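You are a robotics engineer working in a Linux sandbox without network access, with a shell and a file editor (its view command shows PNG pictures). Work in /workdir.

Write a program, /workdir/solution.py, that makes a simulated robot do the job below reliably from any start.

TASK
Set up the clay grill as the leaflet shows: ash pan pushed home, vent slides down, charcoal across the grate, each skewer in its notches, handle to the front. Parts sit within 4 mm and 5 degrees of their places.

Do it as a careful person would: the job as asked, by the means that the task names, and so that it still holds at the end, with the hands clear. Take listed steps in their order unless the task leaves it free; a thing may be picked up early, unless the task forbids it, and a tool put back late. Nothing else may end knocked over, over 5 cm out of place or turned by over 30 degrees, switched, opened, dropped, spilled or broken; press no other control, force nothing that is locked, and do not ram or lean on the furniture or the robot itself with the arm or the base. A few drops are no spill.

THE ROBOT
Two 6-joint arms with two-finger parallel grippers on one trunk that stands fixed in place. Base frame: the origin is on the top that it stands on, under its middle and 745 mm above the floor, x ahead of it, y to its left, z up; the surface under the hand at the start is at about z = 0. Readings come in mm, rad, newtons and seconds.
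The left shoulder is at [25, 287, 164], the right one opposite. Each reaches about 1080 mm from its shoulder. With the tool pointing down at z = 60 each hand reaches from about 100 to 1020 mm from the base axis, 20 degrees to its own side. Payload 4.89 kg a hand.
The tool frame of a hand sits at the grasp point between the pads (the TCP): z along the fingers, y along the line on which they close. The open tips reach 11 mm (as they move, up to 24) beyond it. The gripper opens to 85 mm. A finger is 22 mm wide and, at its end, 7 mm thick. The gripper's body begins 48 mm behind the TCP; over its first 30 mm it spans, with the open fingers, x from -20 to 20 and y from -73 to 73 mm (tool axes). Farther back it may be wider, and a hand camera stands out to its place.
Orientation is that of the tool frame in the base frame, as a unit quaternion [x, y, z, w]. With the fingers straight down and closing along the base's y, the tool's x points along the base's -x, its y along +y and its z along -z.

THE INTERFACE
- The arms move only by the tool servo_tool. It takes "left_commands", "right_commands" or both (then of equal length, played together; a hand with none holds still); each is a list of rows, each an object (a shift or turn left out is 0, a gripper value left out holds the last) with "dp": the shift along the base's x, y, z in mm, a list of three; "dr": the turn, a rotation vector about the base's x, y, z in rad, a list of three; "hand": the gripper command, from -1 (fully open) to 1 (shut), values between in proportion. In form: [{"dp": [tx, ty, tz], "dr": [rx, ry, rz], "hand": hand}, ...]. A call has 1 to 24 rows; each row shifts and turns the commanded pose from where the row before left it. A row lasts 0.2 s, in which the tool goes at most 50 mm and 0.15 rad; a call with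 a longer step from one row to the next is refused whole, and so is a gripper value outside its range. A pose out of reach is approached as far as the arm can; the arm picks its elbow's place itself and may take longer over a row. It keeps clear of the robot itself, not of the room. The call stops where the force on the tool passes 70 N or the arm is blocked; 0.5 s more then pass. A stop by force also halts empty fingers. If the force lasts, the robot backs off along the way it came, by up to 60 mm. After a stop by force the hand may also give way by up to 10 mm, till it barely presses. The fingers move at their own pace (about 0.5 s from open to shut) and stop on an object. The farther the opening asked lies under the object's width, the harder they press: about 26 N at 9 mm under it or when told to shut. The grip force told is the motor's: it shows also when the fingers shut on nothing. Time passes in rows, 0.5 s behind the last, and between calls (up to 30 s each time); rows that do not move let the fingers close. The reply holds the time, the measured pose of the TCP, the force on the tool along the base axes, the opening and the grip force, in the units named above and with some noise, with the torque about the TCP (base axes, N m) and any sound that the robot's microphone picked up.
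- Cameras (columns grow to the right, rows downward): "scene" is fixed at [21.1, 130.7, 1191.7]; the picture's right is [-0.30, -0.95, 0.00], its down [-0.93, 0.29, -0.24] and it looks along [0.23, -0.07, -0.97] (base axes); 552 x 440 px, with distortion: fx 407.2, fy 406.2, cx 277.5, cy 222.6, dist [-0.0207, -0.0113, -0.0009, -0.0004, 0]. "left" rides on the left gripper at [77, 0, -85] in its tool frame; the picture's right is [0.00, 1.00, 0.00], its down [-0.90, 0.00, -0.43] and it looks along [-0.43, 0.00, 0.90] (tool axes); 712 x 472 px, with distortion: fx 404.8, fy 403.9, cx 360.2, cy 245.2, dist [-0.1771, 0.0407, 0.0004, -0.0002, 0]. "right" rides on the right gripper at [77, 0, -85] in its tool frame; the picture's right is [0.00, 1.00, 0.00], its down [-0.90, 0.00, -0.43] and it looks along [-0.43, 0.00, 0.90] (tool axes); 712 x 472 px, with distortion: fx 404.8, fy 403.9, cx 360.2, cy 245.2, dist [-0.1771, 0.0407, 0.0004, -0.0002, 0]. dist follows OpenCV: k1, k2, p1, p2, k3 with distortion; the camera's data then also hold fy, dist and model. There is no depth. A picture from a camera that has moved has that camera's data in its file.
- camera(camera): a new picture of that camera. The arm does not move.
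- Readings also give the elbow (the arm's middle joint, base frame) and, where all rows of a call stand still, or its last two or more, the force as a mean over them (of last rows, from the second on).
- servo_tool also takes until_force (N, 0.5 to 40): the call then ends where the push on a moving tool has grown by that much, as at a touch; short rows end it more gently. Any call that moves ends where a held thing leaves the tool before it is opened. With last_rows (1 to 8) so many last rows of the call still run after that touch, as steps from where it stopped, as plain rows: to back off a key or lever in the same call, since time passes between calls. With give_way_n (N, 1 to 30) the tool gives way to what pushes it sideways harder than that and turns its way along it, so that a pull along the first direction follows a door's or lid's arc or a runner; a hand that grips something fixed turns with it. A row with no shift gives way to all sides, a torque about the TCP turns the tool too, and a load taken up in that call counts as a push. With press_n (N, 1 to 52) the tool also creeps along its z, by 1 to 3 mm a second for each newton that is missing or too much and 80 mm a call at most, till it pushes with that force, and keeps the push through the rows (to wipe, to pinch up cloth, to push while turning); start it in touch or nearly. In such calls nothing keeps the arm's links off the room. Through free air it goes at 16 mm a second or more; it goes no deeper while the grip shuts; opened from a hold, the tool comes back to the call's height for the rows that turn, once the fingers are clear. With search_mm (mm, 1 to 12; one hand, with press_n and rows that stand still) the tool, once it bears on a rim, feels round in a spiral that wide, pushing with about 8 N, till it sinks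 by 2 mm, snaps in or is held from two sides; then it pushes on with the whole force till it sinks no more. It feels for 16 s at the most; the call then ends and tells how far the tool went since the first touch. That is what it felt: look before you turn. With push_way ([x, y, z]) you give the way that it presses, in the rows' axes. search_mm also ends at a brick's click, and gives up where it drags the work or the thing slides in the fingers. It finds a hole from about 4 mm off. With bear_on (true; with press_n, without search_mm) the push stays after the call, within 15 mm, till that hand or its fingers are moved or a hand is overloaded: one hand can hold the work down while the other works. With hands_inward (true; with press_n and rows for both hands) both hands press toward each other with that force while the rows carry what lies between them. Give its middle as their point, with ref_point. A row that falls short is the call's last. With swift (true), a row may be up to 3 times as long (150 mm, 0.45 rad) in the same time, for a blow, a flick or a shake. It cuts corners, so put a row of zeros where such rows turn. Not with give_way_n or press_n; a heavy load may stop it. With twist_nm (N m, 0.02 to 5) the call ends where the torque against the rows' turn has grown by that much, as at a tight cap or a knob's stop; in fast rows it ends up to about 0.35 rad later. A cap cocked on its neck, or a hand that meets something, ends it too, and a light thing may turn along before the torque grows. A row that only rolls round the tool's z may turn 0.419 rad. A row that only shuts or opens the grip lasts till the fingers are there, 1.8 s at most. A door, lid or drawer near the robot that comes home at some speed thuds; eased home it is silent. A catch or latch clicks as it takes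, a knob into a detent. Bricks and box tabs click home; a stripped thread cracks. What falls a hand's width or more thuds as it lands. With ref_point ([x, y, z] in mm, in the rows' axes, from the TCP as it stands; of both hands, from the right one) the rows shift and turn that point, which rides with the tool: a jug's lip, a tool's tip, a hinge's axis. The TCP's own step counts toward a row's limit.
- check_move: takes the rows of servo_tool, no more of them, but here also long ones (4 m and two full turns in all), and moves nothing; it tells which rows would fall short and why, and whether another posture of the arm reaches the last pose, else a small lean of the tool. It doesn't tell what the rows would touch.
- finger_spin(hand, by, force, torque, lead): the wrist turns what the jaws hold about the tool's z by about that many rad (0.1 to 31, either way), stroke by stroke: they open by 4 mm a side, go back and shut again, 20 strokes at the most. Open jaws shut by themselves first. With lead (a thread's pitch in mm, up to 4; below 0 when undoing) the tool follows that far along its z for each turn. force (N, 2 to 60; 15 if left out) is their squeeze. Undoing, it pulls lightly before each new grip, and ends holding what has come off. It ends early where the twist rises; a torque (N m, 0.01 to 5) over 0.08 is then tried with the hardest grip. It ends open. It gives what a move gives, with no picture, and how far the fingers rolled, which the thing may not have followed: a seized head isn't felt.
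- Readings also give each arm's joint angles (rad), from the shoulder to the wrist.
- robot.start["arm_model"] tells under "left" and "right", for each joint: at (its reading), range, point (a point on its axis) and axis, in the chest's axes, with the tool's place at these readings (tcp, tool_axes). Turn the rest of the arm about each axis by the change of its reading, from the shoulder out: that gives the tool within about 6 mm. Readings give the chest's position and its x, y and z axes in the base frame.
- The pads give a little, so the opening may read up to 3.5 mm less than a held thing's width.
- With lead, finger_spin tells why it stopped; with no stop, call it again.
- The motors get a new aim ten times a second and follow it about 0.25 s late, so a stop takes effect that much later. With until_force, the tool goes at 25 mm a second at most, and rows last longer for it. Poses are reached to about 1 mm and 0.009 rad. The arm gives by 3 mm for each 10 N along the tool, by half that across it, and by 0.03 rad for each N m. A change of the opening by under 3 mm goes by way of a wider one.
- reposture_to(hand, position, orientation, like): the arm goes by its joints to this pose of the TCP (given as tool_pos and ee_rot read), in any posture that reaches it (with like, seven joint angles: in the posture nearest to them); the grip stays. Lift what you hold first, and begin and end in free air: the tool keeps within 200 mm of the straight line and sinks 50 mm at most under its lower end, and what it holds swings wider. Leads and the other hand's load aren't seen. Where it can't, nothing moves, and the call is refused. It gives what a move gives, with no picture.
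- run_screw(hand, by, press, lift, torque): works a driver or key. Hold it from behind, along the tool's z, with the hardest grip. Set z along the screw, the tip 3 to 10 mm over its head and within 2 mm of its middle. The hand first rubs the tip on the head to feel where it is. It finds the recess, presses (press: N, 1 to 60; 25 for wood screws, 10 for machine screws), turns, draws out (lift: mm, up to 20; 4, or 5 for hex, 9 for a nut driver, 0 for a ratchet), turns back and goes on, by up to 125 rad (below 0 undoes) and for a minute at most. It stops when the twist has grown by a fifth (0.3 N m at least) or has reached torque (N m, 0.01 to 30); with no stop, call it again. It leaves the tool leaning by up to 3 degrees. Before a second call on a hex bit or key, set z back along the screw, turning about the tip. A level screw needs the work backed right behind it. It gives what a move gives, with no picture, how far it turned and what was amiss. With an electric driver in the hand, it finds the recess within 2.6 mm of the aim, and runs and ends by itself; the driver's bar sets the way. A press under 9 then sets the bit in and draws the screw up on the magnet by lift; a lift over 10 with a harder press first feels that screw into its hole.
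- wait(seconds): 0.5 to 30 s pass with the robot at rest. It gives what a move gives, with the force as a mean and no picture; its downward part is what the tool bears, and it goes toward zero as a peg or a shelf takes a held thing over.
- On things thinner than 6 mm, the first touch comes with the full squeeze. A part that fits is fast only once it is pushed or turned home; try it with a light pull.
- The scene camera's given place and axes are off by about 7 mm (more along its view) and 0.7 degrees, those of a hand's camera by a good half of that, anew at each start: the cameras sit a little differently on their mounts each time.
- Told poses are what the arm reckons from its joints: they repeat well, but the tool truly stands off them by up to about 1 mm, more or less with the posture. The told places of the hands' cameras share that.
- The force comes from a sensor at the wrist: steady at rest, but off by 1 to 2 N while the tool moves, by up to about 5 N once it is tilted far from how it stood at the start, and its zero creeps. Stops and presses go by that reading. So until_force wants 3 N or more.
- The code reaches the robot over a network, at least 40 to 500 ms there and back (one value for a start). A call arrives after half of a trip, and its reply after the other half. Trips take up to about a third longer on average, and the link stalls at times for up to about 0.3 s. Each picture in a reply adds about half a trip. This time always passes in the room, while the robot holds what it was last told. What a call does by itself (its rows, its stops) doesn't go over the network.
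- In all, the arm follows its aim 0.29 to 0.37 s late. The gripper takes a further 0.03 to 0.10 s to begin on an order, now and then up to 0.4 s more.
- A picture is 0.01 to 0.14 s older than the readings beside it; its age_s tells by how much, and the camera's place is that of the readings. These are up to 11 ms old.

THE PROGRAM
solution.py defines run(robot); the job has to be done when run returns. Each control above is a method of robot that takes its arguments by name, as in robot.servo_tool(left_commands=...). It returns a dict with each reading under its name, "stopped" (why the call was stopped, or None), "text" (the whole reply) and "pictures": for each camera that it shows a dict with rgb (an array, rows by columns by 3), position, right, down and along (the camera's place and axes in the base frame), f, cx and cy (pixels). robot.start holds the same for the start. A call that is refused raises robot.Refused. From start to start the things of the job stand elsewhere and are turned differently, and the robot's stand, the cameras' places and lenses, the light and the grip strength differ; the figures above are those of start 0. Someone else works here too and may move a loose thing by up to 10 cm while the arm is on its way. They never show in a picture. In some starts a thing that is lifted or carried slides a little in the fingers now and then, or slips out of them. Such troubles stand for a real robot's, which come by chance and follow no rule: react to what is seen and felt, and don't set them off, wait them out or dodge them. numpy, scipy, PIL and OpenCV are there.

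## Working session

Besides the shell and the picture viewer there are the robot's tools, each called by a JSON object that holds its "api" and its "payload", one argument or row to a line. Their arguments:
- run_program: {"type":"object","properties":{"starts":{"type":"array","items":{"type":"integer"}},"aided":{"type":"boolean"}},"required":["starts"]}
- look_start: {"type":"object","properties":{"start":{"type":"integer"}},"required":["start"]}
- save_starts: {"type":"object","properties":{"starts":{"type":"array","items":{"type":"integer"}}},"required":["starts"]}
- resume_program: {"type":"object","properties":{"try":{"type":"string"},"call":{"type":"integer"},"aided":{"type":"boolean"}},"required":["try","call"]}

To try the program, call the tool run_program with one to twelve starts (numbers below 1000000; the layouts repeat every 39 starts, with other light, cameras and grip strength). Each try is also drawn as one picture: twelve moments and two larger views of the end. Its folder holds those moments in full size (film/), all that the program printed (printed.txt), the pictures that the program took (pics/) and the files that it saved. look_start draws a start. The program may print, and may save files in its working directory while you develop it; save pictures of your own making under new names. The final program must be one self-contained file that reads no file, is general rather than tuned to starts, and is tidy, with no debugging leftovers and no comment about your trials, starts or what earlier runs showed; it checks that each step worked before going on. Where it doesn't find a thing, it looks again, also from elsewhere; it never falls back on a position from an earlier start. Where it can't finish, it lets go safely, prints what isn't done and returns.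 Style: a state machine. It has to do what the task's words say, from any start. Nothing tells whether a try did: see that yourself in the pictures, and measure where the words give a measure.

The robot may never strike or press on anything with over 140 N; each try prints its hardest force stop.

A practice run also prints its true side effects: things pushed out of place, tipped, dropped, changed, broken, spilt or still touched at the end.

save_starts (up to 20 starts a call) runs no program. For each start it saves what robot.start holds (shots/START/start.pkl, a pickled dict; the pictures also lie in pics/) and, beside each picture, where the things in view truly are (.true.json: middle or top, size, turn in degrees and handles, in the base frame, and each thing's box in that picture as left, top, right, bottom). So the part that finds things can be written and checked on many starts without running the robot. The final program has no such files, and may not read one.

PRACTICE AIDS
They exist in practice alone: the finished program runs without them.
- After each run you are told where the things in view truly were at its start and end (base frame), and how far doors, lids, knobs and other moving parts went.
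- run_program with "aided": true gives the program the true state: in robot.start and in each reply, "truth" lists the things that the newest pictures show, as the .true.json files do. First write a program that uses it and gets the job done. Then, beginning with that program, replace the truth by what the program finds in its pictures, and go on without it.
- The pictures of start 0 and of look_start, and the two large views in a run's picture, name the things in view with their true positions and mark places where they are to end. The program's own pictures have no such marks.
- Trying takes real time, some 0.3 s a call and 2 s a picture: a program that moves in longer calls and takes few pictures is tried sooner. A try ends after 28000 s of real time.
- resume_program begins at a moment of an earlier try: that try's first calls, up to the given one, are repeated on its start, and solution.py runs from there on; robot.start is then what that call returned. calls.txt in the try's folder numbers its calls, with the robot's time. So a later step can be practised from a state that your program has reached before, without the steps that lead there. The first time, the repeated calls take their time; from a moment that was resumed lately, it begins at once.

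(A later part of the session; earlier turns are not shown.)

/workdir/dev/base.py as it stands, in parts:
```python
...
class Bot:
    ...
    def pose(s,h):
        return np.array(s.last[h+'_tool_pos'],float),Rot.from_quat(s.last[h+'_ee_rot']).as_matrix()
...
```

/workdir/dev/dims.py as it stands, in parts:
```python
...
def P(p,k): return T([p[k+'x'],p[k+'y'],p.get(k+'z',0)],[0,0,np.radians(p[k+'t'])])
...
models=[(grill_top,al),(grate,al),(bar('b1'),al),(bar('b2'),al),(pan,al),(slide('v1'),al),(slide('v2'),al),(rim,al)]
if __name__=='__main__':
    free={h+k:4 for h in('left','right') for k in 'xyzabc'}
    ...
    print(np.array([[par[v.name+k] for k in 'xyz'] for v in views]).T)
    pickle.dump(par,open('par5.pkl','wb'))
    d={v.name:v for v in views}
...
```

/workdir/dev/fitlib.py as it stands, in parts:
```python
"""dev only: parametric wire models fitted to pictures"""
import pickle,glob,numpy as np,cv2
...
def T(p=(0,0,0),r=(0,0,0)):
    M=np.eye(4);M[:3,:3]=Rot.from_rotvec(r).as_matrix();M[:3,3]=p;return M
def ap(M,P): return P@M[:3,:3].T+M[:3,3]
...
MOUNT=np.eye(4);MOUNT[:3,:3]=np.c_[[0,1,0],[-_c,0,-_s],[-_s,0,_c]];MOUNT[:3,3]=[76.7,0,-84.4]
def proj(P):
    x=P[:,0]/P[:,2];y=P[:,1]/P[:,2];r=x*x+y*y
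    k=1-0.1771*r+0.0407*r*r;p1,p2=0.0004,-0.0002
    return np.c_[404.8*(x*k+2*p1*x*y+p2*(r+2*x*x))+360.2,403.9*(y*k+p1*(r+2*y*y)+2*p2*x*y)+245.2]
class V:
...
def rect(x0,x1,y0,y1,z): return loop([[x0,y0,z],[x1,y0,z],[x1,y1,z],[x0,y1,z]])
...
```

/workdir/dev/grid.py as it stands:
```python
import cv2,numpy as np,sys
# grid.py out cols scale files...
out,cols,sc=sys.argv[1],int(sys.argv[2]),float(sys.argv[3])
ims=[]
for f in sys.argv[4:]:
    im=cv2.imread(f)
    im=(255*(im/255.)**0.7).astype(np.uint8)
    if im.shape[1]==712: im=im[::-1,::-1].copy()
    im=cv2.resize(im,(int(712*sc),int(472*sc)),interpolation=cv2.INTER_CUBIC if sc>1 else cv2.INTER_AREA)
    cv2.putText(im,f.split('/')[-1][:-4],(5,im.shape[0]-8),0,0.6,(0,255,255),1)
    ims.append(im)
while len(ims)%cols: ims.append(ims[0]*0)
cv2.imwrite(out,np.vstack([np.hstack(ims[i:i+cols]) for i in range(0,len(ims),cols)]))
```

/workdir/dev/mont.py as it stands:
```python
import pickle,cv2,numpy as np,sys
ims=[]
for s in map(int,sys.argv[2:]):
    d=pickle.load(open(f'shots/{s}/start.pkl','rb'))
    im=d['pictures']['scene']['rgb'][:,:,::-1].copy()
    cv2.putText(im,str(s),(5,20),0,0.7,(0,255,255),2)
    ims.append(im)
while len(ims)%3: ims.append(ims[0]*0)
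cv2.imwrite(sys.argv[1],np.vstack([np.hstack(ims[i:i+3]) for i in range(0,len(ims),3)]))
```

View /workdir/dev/a.png

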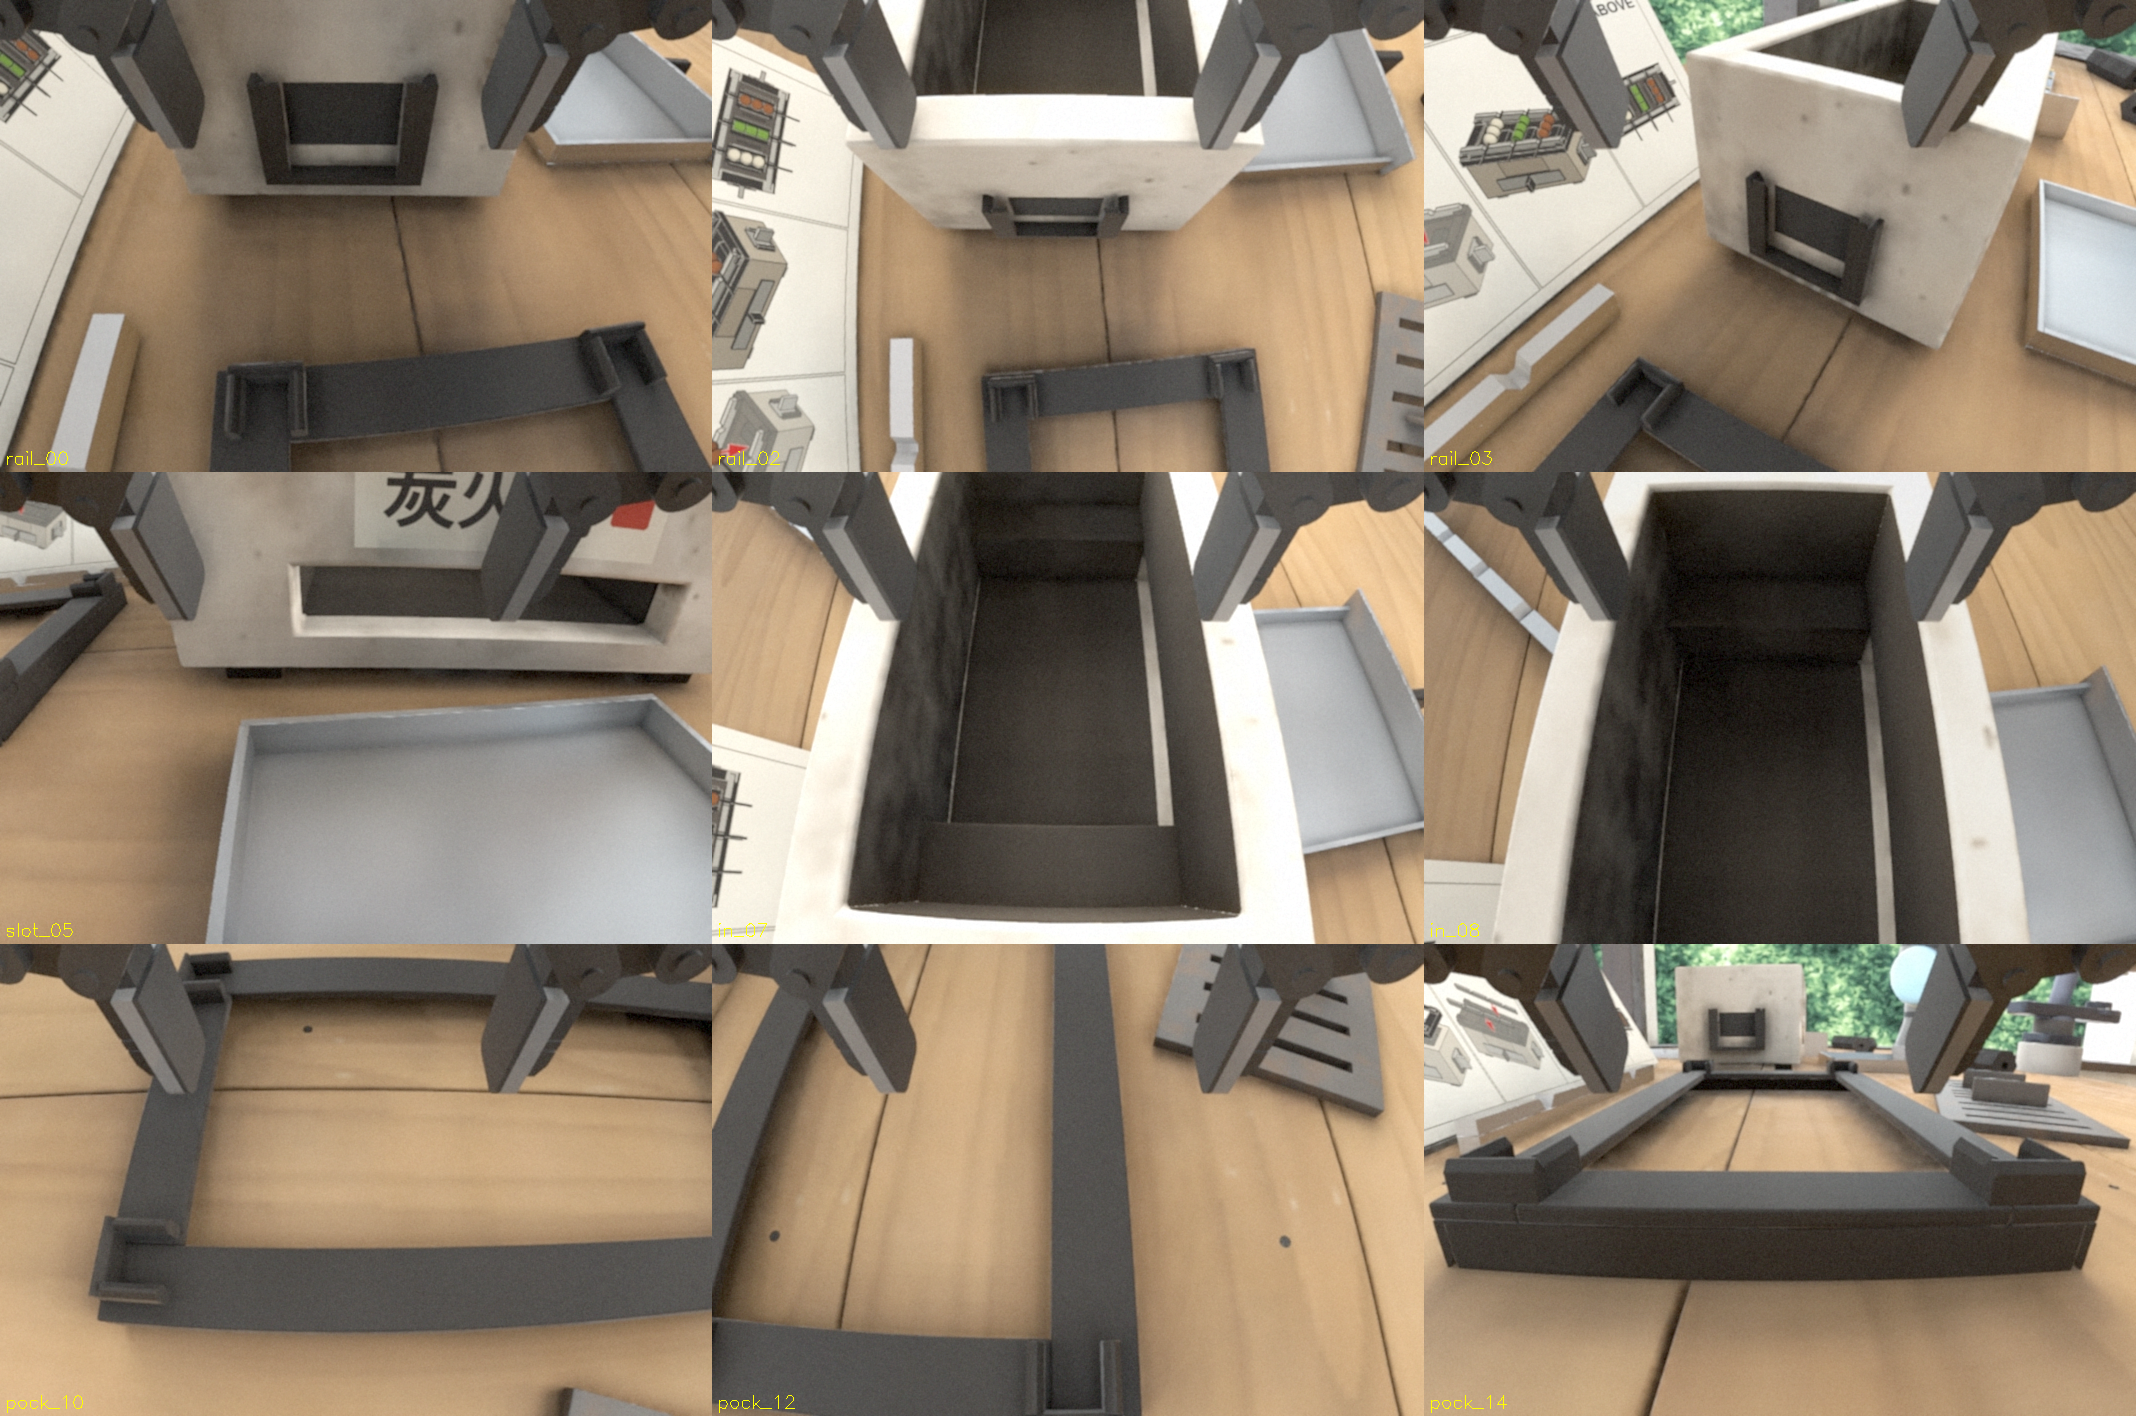

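```bash
cd /workdir/dev; cat > rect.py <<'E'
from fitlib import *
import dims
par=pickle.load(open('par5.pkl','rb'))
def cam(v,p=par):
    M=v.tool@MOUNT@T([p.get(v.hand+k,0) for k in 'xyz'],[p.get(v.hand+k,0)/300 for k in 'abc']);M[2,3]+=p[v.hand+'dz'];return M
def ortho(v,M,o,ex,ey,xr,yr,sc=8,gamma=0.5,gain=1.0,tick=10):
    xs=np.arange(xr[0],xr[1],1/sc);ys=np.arange(yr[1],yr[0],-1/sc)
    X,Y=np.meshgrid(xs,ys);P=np.array(o,float)+X.reshape(-1,1)*ex+Y.reshape(-1,1)*ey
    uv=proj(ap(np.linalg.inv(cam(v))@M,P)).astype(np.float32).reshape(*X.shape,2)
    im=cv2.remap(cv2.GaussianBlur(v.rgb,(0,0),0.5),uv[...,0],uv[...,1],cv2.INTER_CUBIC)[:,:,::-1]
    im=np.clip(gain*255*(im/255.)**gamma,0,255).astype(np.uint8).copy()
    for x in range(-500,500,tick//2):
        for y in range(-500,500,tick//2):
            if xr[0]<=x<xr[1] and yr[0]<y<=yr[1]: cv2.circle(im,(int((x-xr[0])*sc),int((yr[1]-y)*sc)),1,(0,0,255) if x%tick==0 and y%tick==0 else (0,255,0),-1 if x%tick==0 and y%tick==0 else 0)
    for x in range(-500,500,tick):
        if xr[0]<=x<xr[1]: cv2.putText(im,str(x),(int((x-xr[0])*sc)-8,12),0,0.4,(255,255,0),1)
        if yr[0]<x<=yr[1]: cv2.putText(im,str(x),(0,int((yr[1]-x)*sc)+4),0,0.4,(255,255,0),1)
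    return im
def tile(ims,cols):
    h=max(i.shape[0] for i in ims);w=max(i.shape[1] for i in ims)
    ims=[np.pad(i,((0,h-i.shape[0]),(0,w-i.shape[1]),(0,0))) for i in ims]
    while len(ims)%cols: ims.append(ims[0]*0)
    return np.vstack([np.hstack(ims[i:i+cols]) for i in range(0,len(ims),cols)])
X,Y,Z=np.eye(3)
L=lambda n,h='left',r='006':V(f'../runs/{r}_start1/{n}.pkl',h)
if __name__=='__main__':
    G=dims.P(par,'g');G2=G.copy();G2[0,3]+=0.7
    ims=[ortho(L('rail_01'),G,[-125,0,0],-Y,Z,(-42,42),(5,72)),
     ortho(L('rail_01'),G,[-133,0,0],-Y,Z,(-42,42),(5,72)),
     ortho(L('rail_02'),G,[0,0,62],-Y,X,(-42,42),(-155,-110),gain=1.3),
     ortho(L('rail_03'),G2,[-133,0,0],-Y,Z,(-42,42),(5,72),gain=1.3),
     ortho(L('slot_05'),G2,[0,-67.5,0],X,Z,(-130,-46),(0,67)),
     ortho(L('slot_06'),G2,[0,-67.5,0],X,Z,(46,130),(0,67))]
    cv2.imwrite('a.png',tile(ims,3))
E
python3 rect.py; python3 grid.py b.png 3 0.9 ../runs/006_start1/hand_9[0-3].png ../runs/006_start1/gap_2[04].png
```

```text
(no output)
```

View /workdir/dev/a.png

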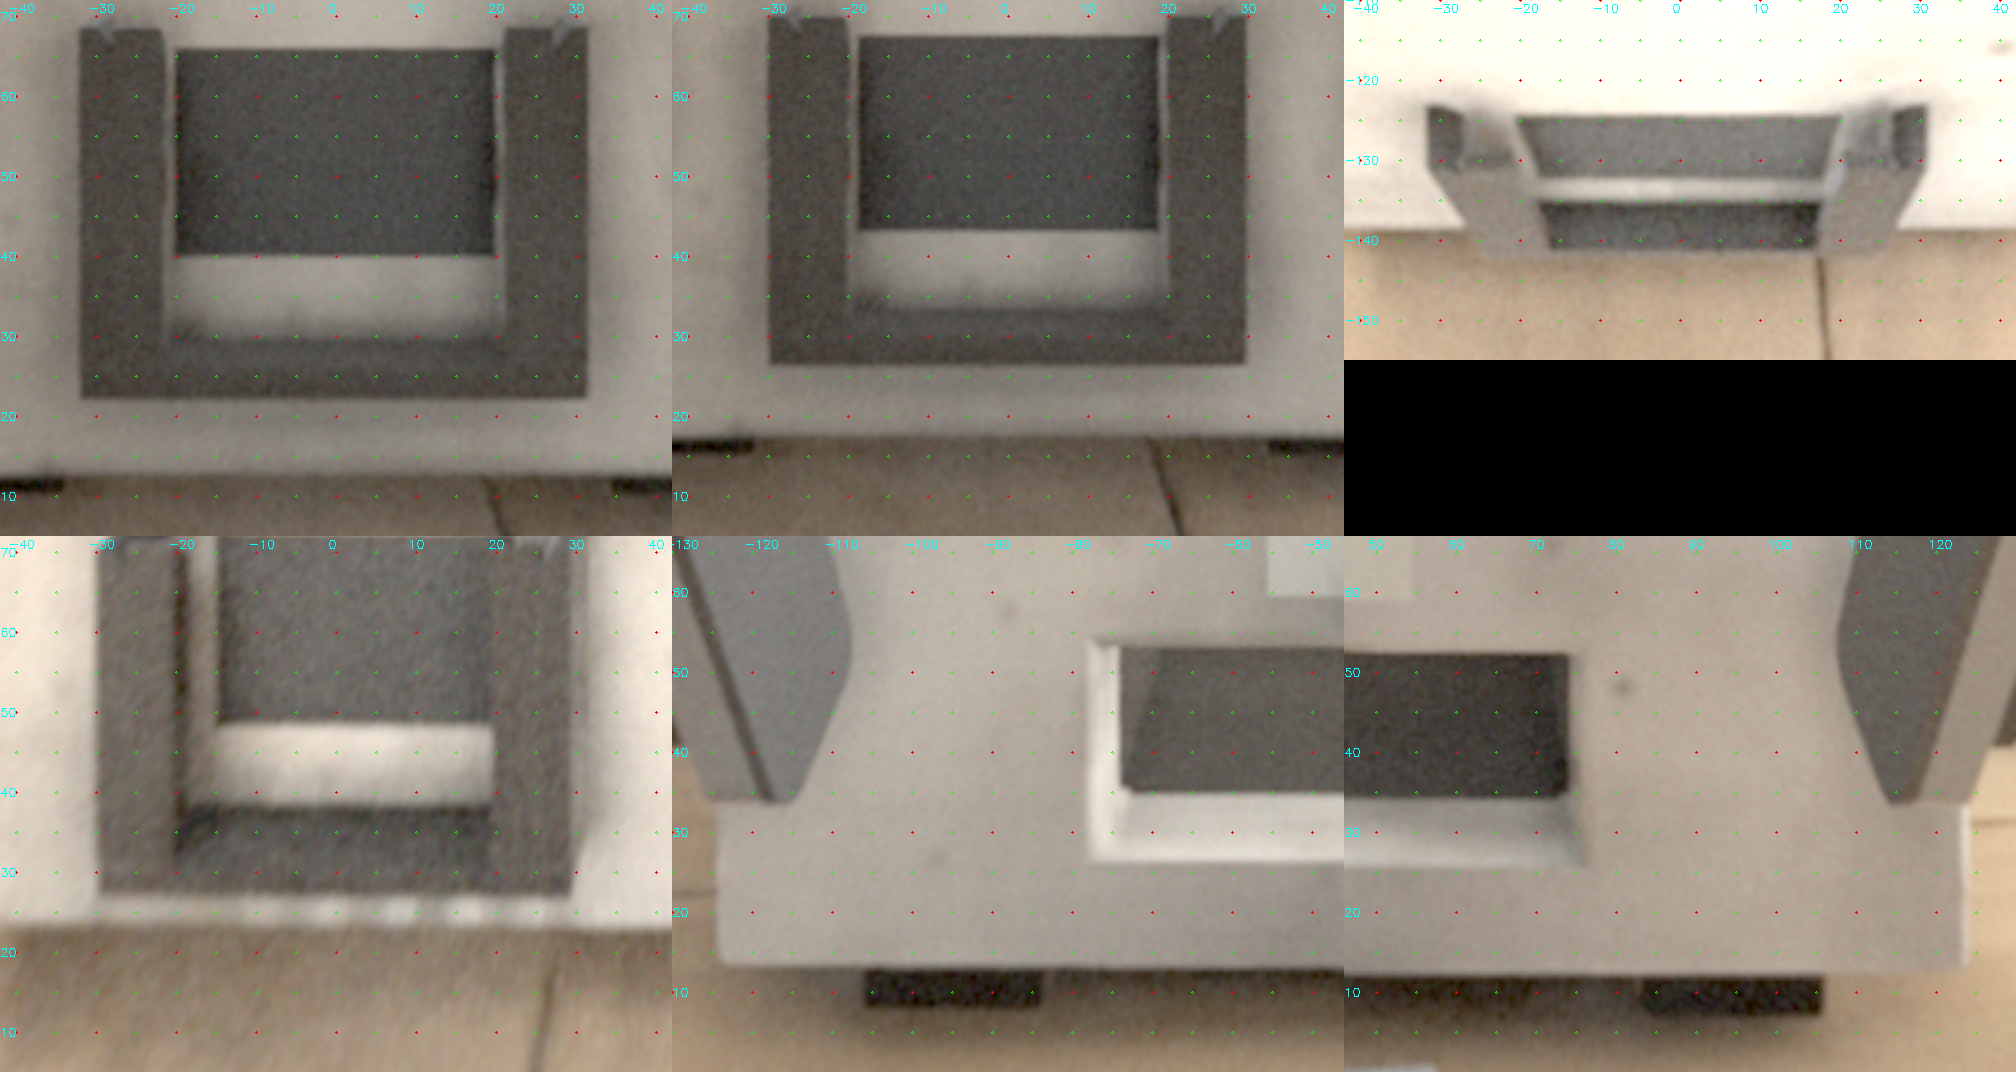

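View /workdir/dev/b.png

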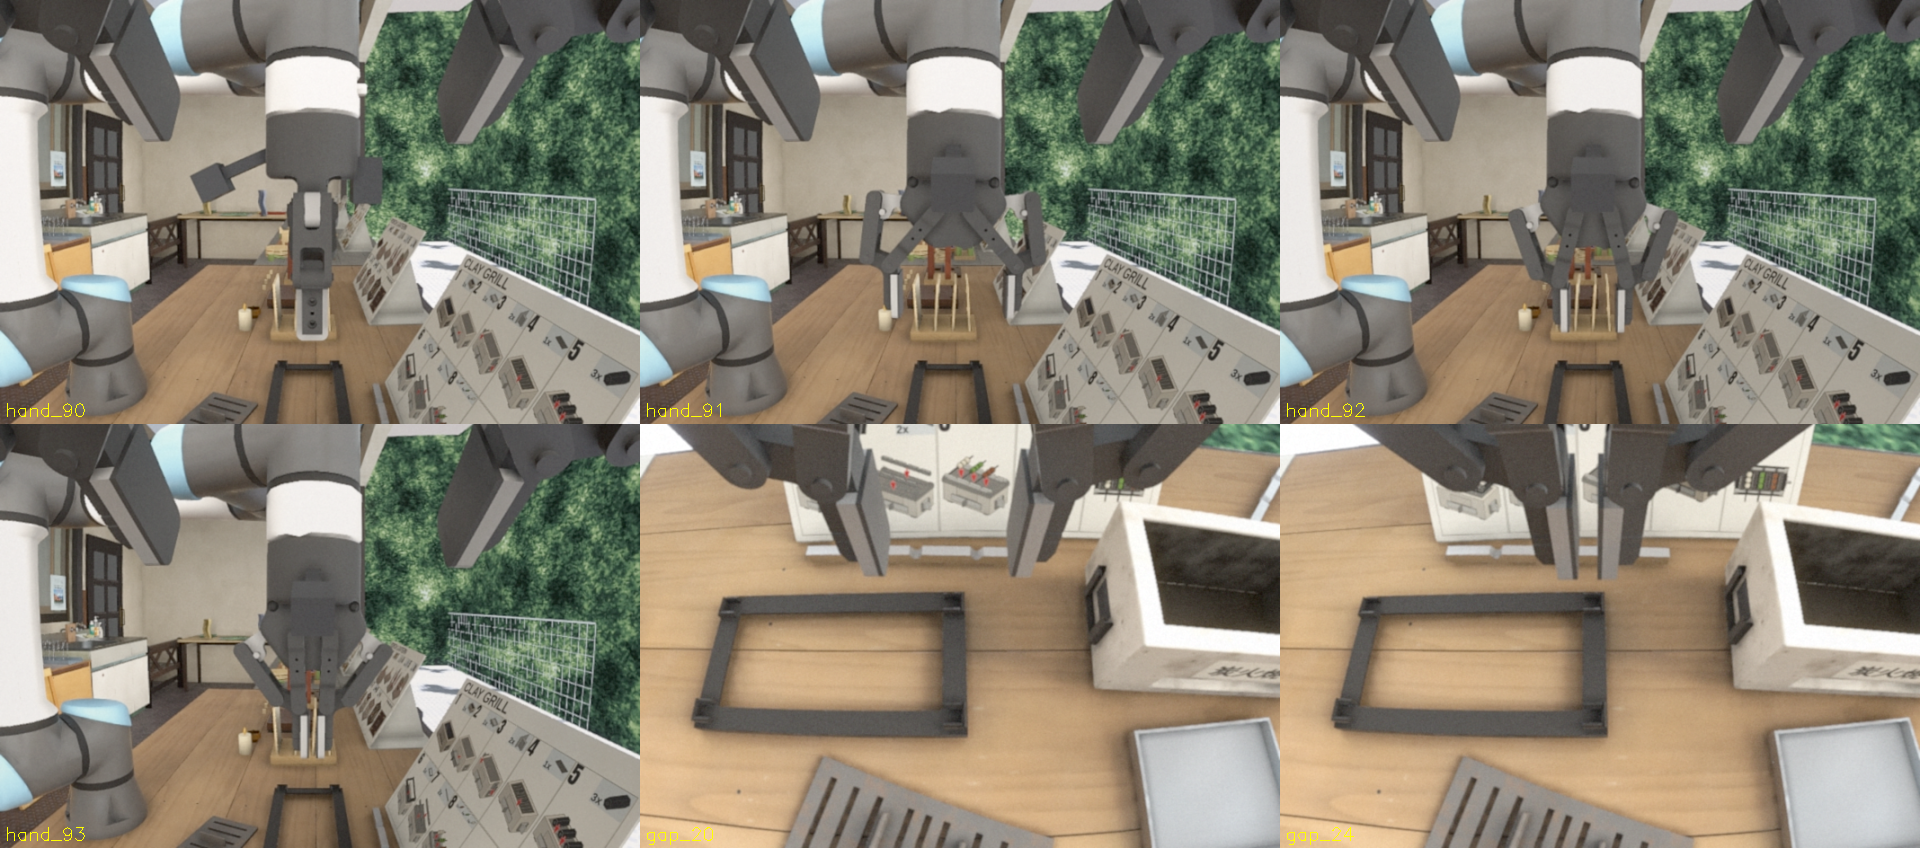

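```bash
cd /workdir/dev; cat > r2.py <<'E'
from rect import *
ims=[]
for n,ex in(('hand_90',X),('hand_91',Y),('hand_92',Y),('hand_93',Y)):
    st=pickle.load(open(f'../runs/006_start1/{n}.pkl','rb'))['state']
    M=T(st['left_tool_pos'],Rot.from_quat(st['left_ee_rot']).as_rotvec());print(st['left_finger_gap'])
    ims.append(ortho(L(n,'right'),M,[0,0,0],ex,-Z,(-70,105) if n=='hand_90' else(-85,85),(-35,215),sc=3,gamma=0.6,tick=20))
cv2.imwrite('a.png',tile(ims,4))
E
python3 r2.py; python3 - <<'E'
import cv2,numpy as np
a=[cv2.imread(f'../runs/006_start1/{n}.png')[::-1,::-1] for n in('leaf_15','leaf_17','pock_14','rail_00')]
g=lambda im,s:cv2.resize((255*(im/255.)**0.5).astype(np.uint8),None,fx=s,fy=s,interpolation=cv2.INTER_CUBIC)
t=np.hstack([g(a[0][150:400,220:480],3),g(a[1][130:380,220:480],3)])
u=np.hstack([g(a[2][180:340,0:195],4),g(a[3][312:472,170:365],4)])
cv2.imwrite('b.png',np.vstack([t,u]))
E
```

```text
85.3
85.3
38.0
6.0
```

View /workdir/dev/a.png

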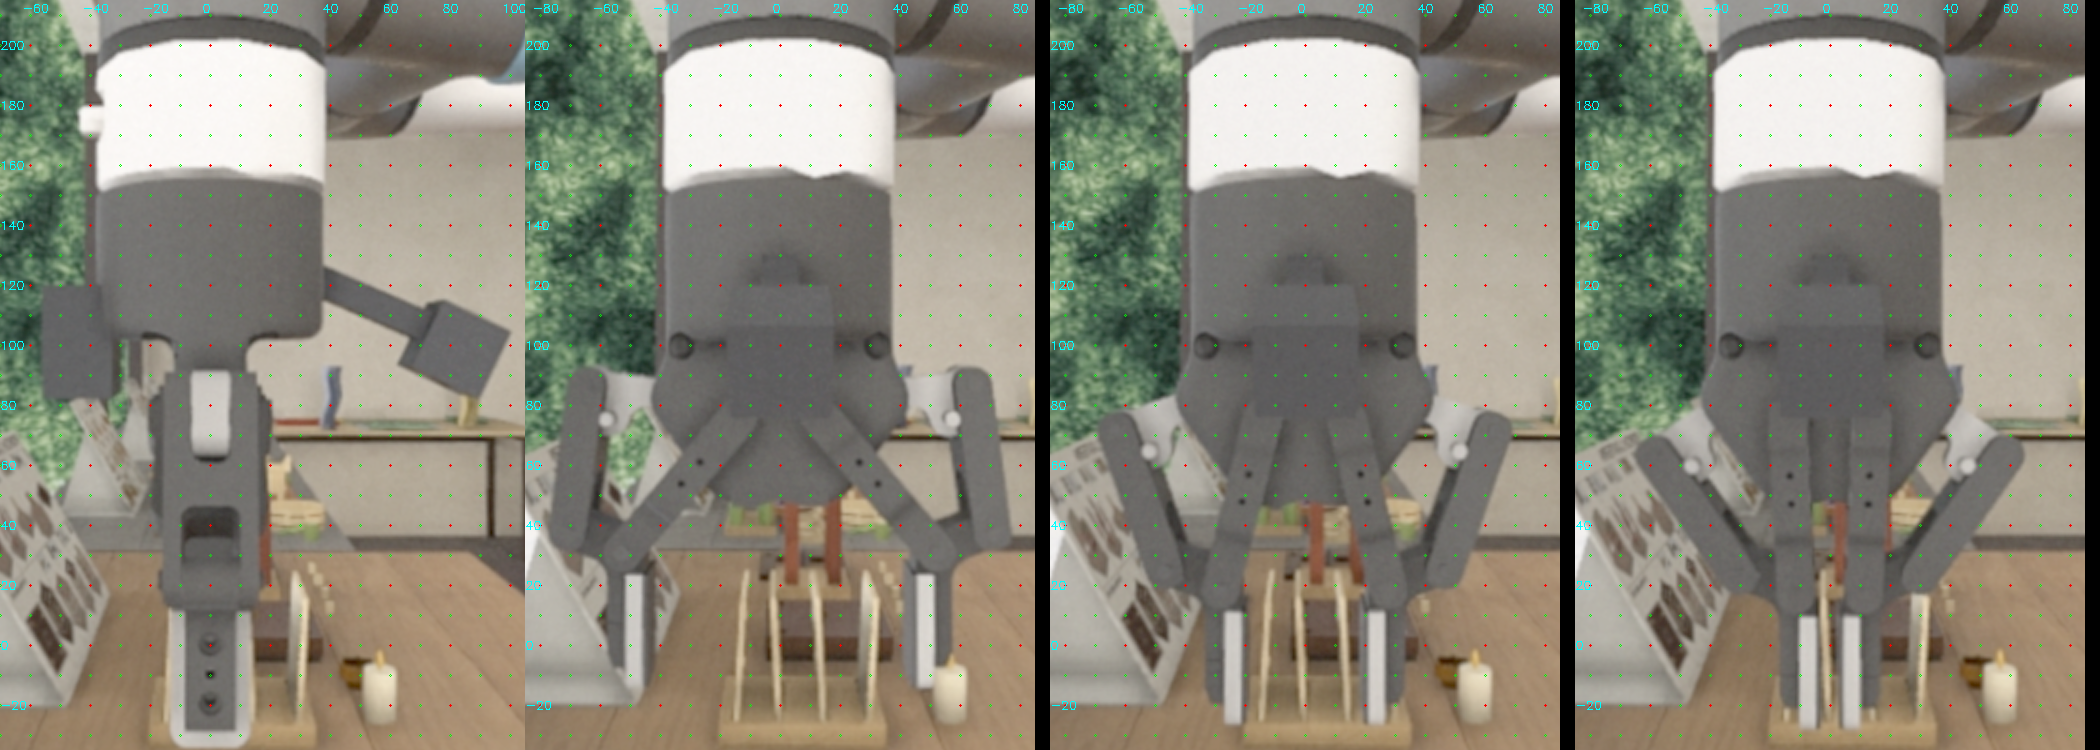

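View /workdir/dev/b.png

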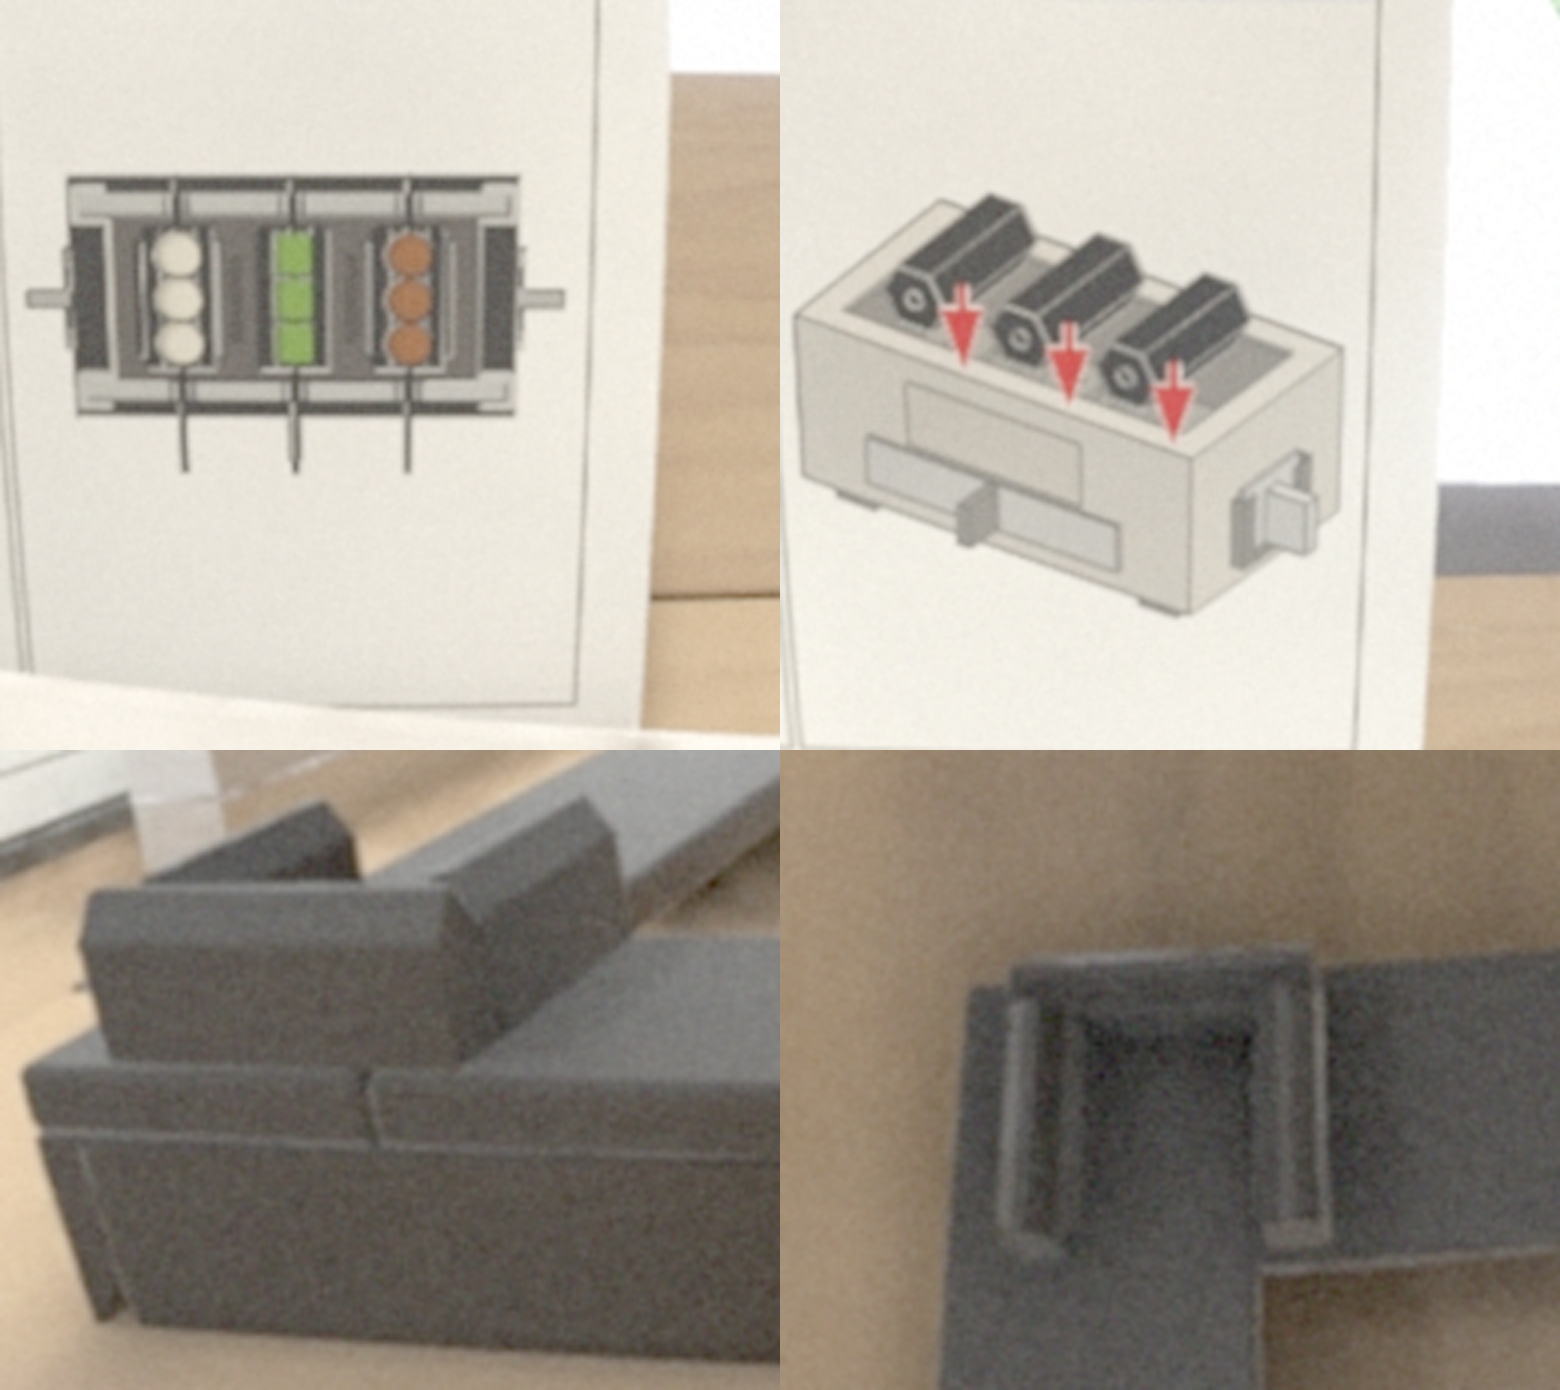

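```bash
cd /workdir/dev
cat > r3.py <<'E'
from rect import *
M=dims.P(par,'m');G=dims.P(par,'g');G[0,3]+=0.7
ims=[ortho(L('rail_00'),M,[0,0,25],X,Y,(-140,-95),(-80,-40),sc=10,gamma=0.45,gain=1.3),ortho(L('rail_00'),M,[0,0,15],X,Y,(-140,-95),(-80,-40),sc=10,gamma=0.45,gain=1.3),
ortho(L('rail_02'),M,[0,0,25],X,Y,(-140,-95),(-80,-40),sc=10,gamma=0.45,gain=1.3),ortho(L('rail_00'),G,[0,0,70],X,Y,(-150,-105),(5,45),sc=10,gamma=0.45,gain=1.3)]
for n in('in_07','in_08'):
    ims.append(ortho(L(n),G,[0,49.5,0],X,Z,(-115,-60) if n=='in_07' else(60,115),(20,75),sc=7,gamma=0.45,gain=1.8))
v=L('gap_18');ims.append(ortho(v,v.tool,[11,0,0],Y,-Z,(30,75),(-20,20),sc=10))
ims.append(ortho(v,v.tool,[0,42.6,0],X,-Z,(-22,23),(-20,20),sc=10))
cv2.imwrite('a.png',tile(ims,4))
for n in('in_07','in_08','in_09'): print(ap(np.linalg.inv(G),cam(L(n))[:3,3]))
E
python3 r3.py
```

```text
[-97.51  -4.58 217.39]
[-36.76  -3.1  218.03]
[  2.21 -51.48 229.74]
```

View /workdir/dev/a.png

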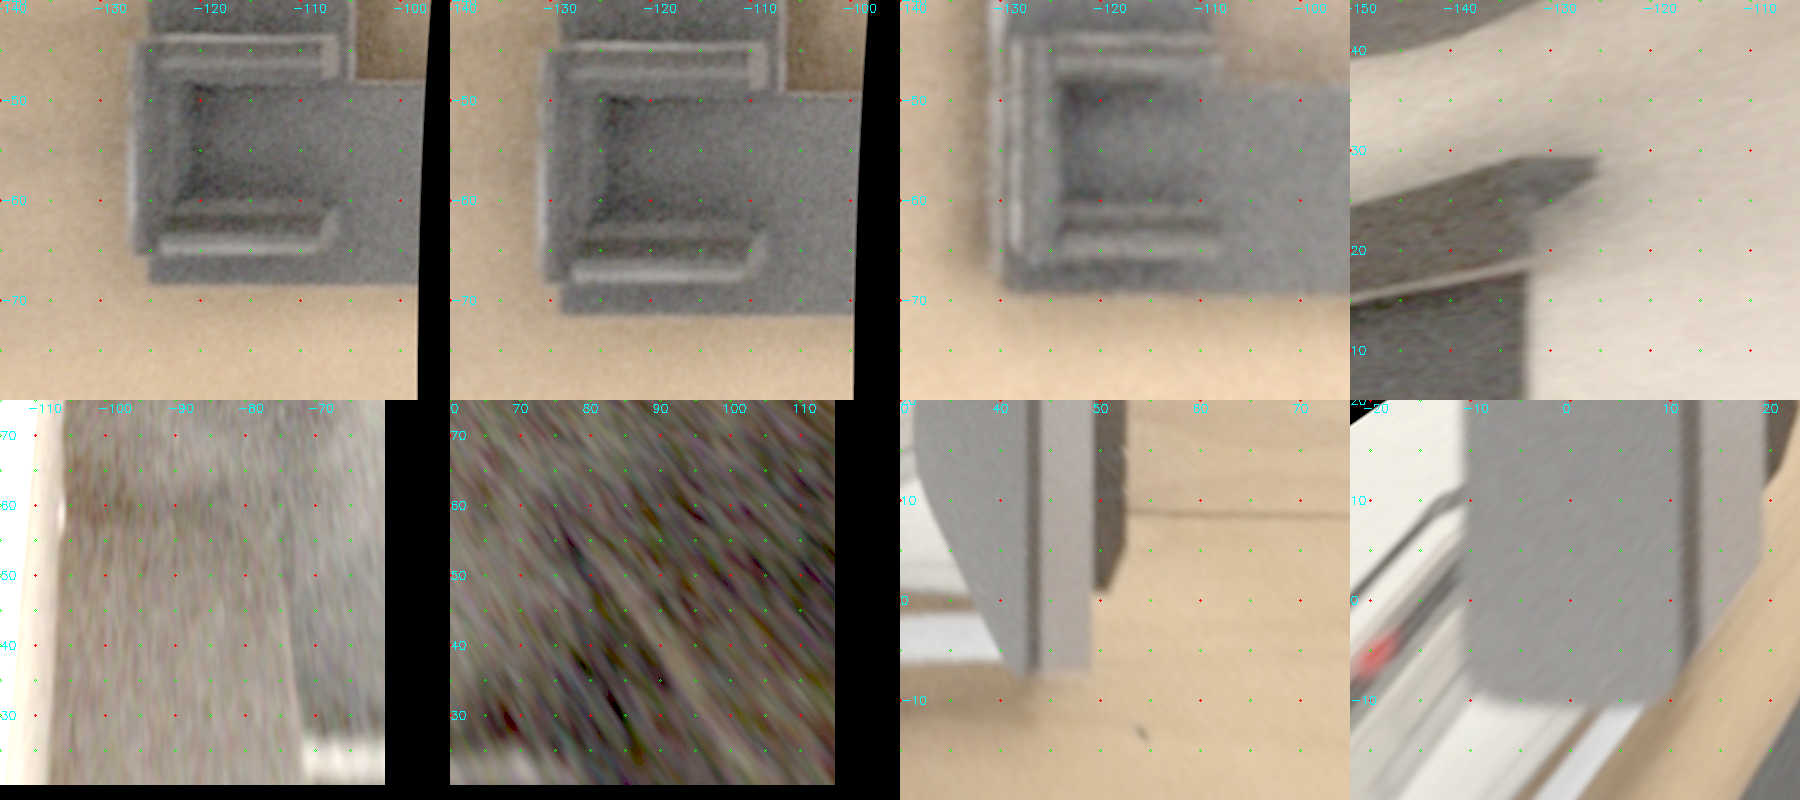

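```bash
cd /workdir/dev
cat > leafs.py <<'E'
import pickle,json,numpy as np,cv2
from fitlib import T,ap
ims=[]
for s in range(39):
    d=pickle.load(open(f'../shots/{s}/start.pkl','rb'))
    t=[t for c in('scene','left','right') for t in json.load(open(f'../shots/{s}/pics/000_{c}.true.json'))['things'] if t['name']=='leaflet']
    if not t: continue
    M=T([*t[0]['centre'][:2],0],[0,0,np.radians(t[0]['yaw'])])
    X,S=np.meshgrid(np.arange(30,225,1.),np.arange(130,20,-1.))
    P=ap(M,np.c_[X.ravel(),-96.5+S.ravel()*0.589,S.ravel()*0.808])
    row=[]
    for c in('left','scene'):
        p=d['pictures'][c];C=np.c_[p['right'],p['down'],p['along']]
        uv=cv2.projectPoints((P-p['position'])@C,np.zeros(3),np.zeros(3),np.array([[p['f'],0,p['cx']],[0,p['fy'],p['cy']],[0,0,1.]]),np.array(p['dist'],float))[0].reshape(*X.shape,2).astype(np.float32)
        row.append(cv2.remap(p['rgb'][:,:,::-1].copy(),uv[...,0],uv[...,1],cv2.INTER_CUBIC))
    im=row[0] if (row[0].sum(2)==0).mean()<0.3 else row[1]
    cv2.putText(im,str(s),(2,14),0,0.5,(0,0,255),1);ims.append(im)
while len(ims)%8: ims.append(ims[0]*0)
cv2.imwrite('a.png',np.vstack([np.hstack(ims[i:i+8]) for i in range(0,len(ims),8)]))
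E
python3 leafs.py; cd ..; python3 dev/mont.py dev/b.png 18 32 36 29 34 16
```

```text
(no output)
```

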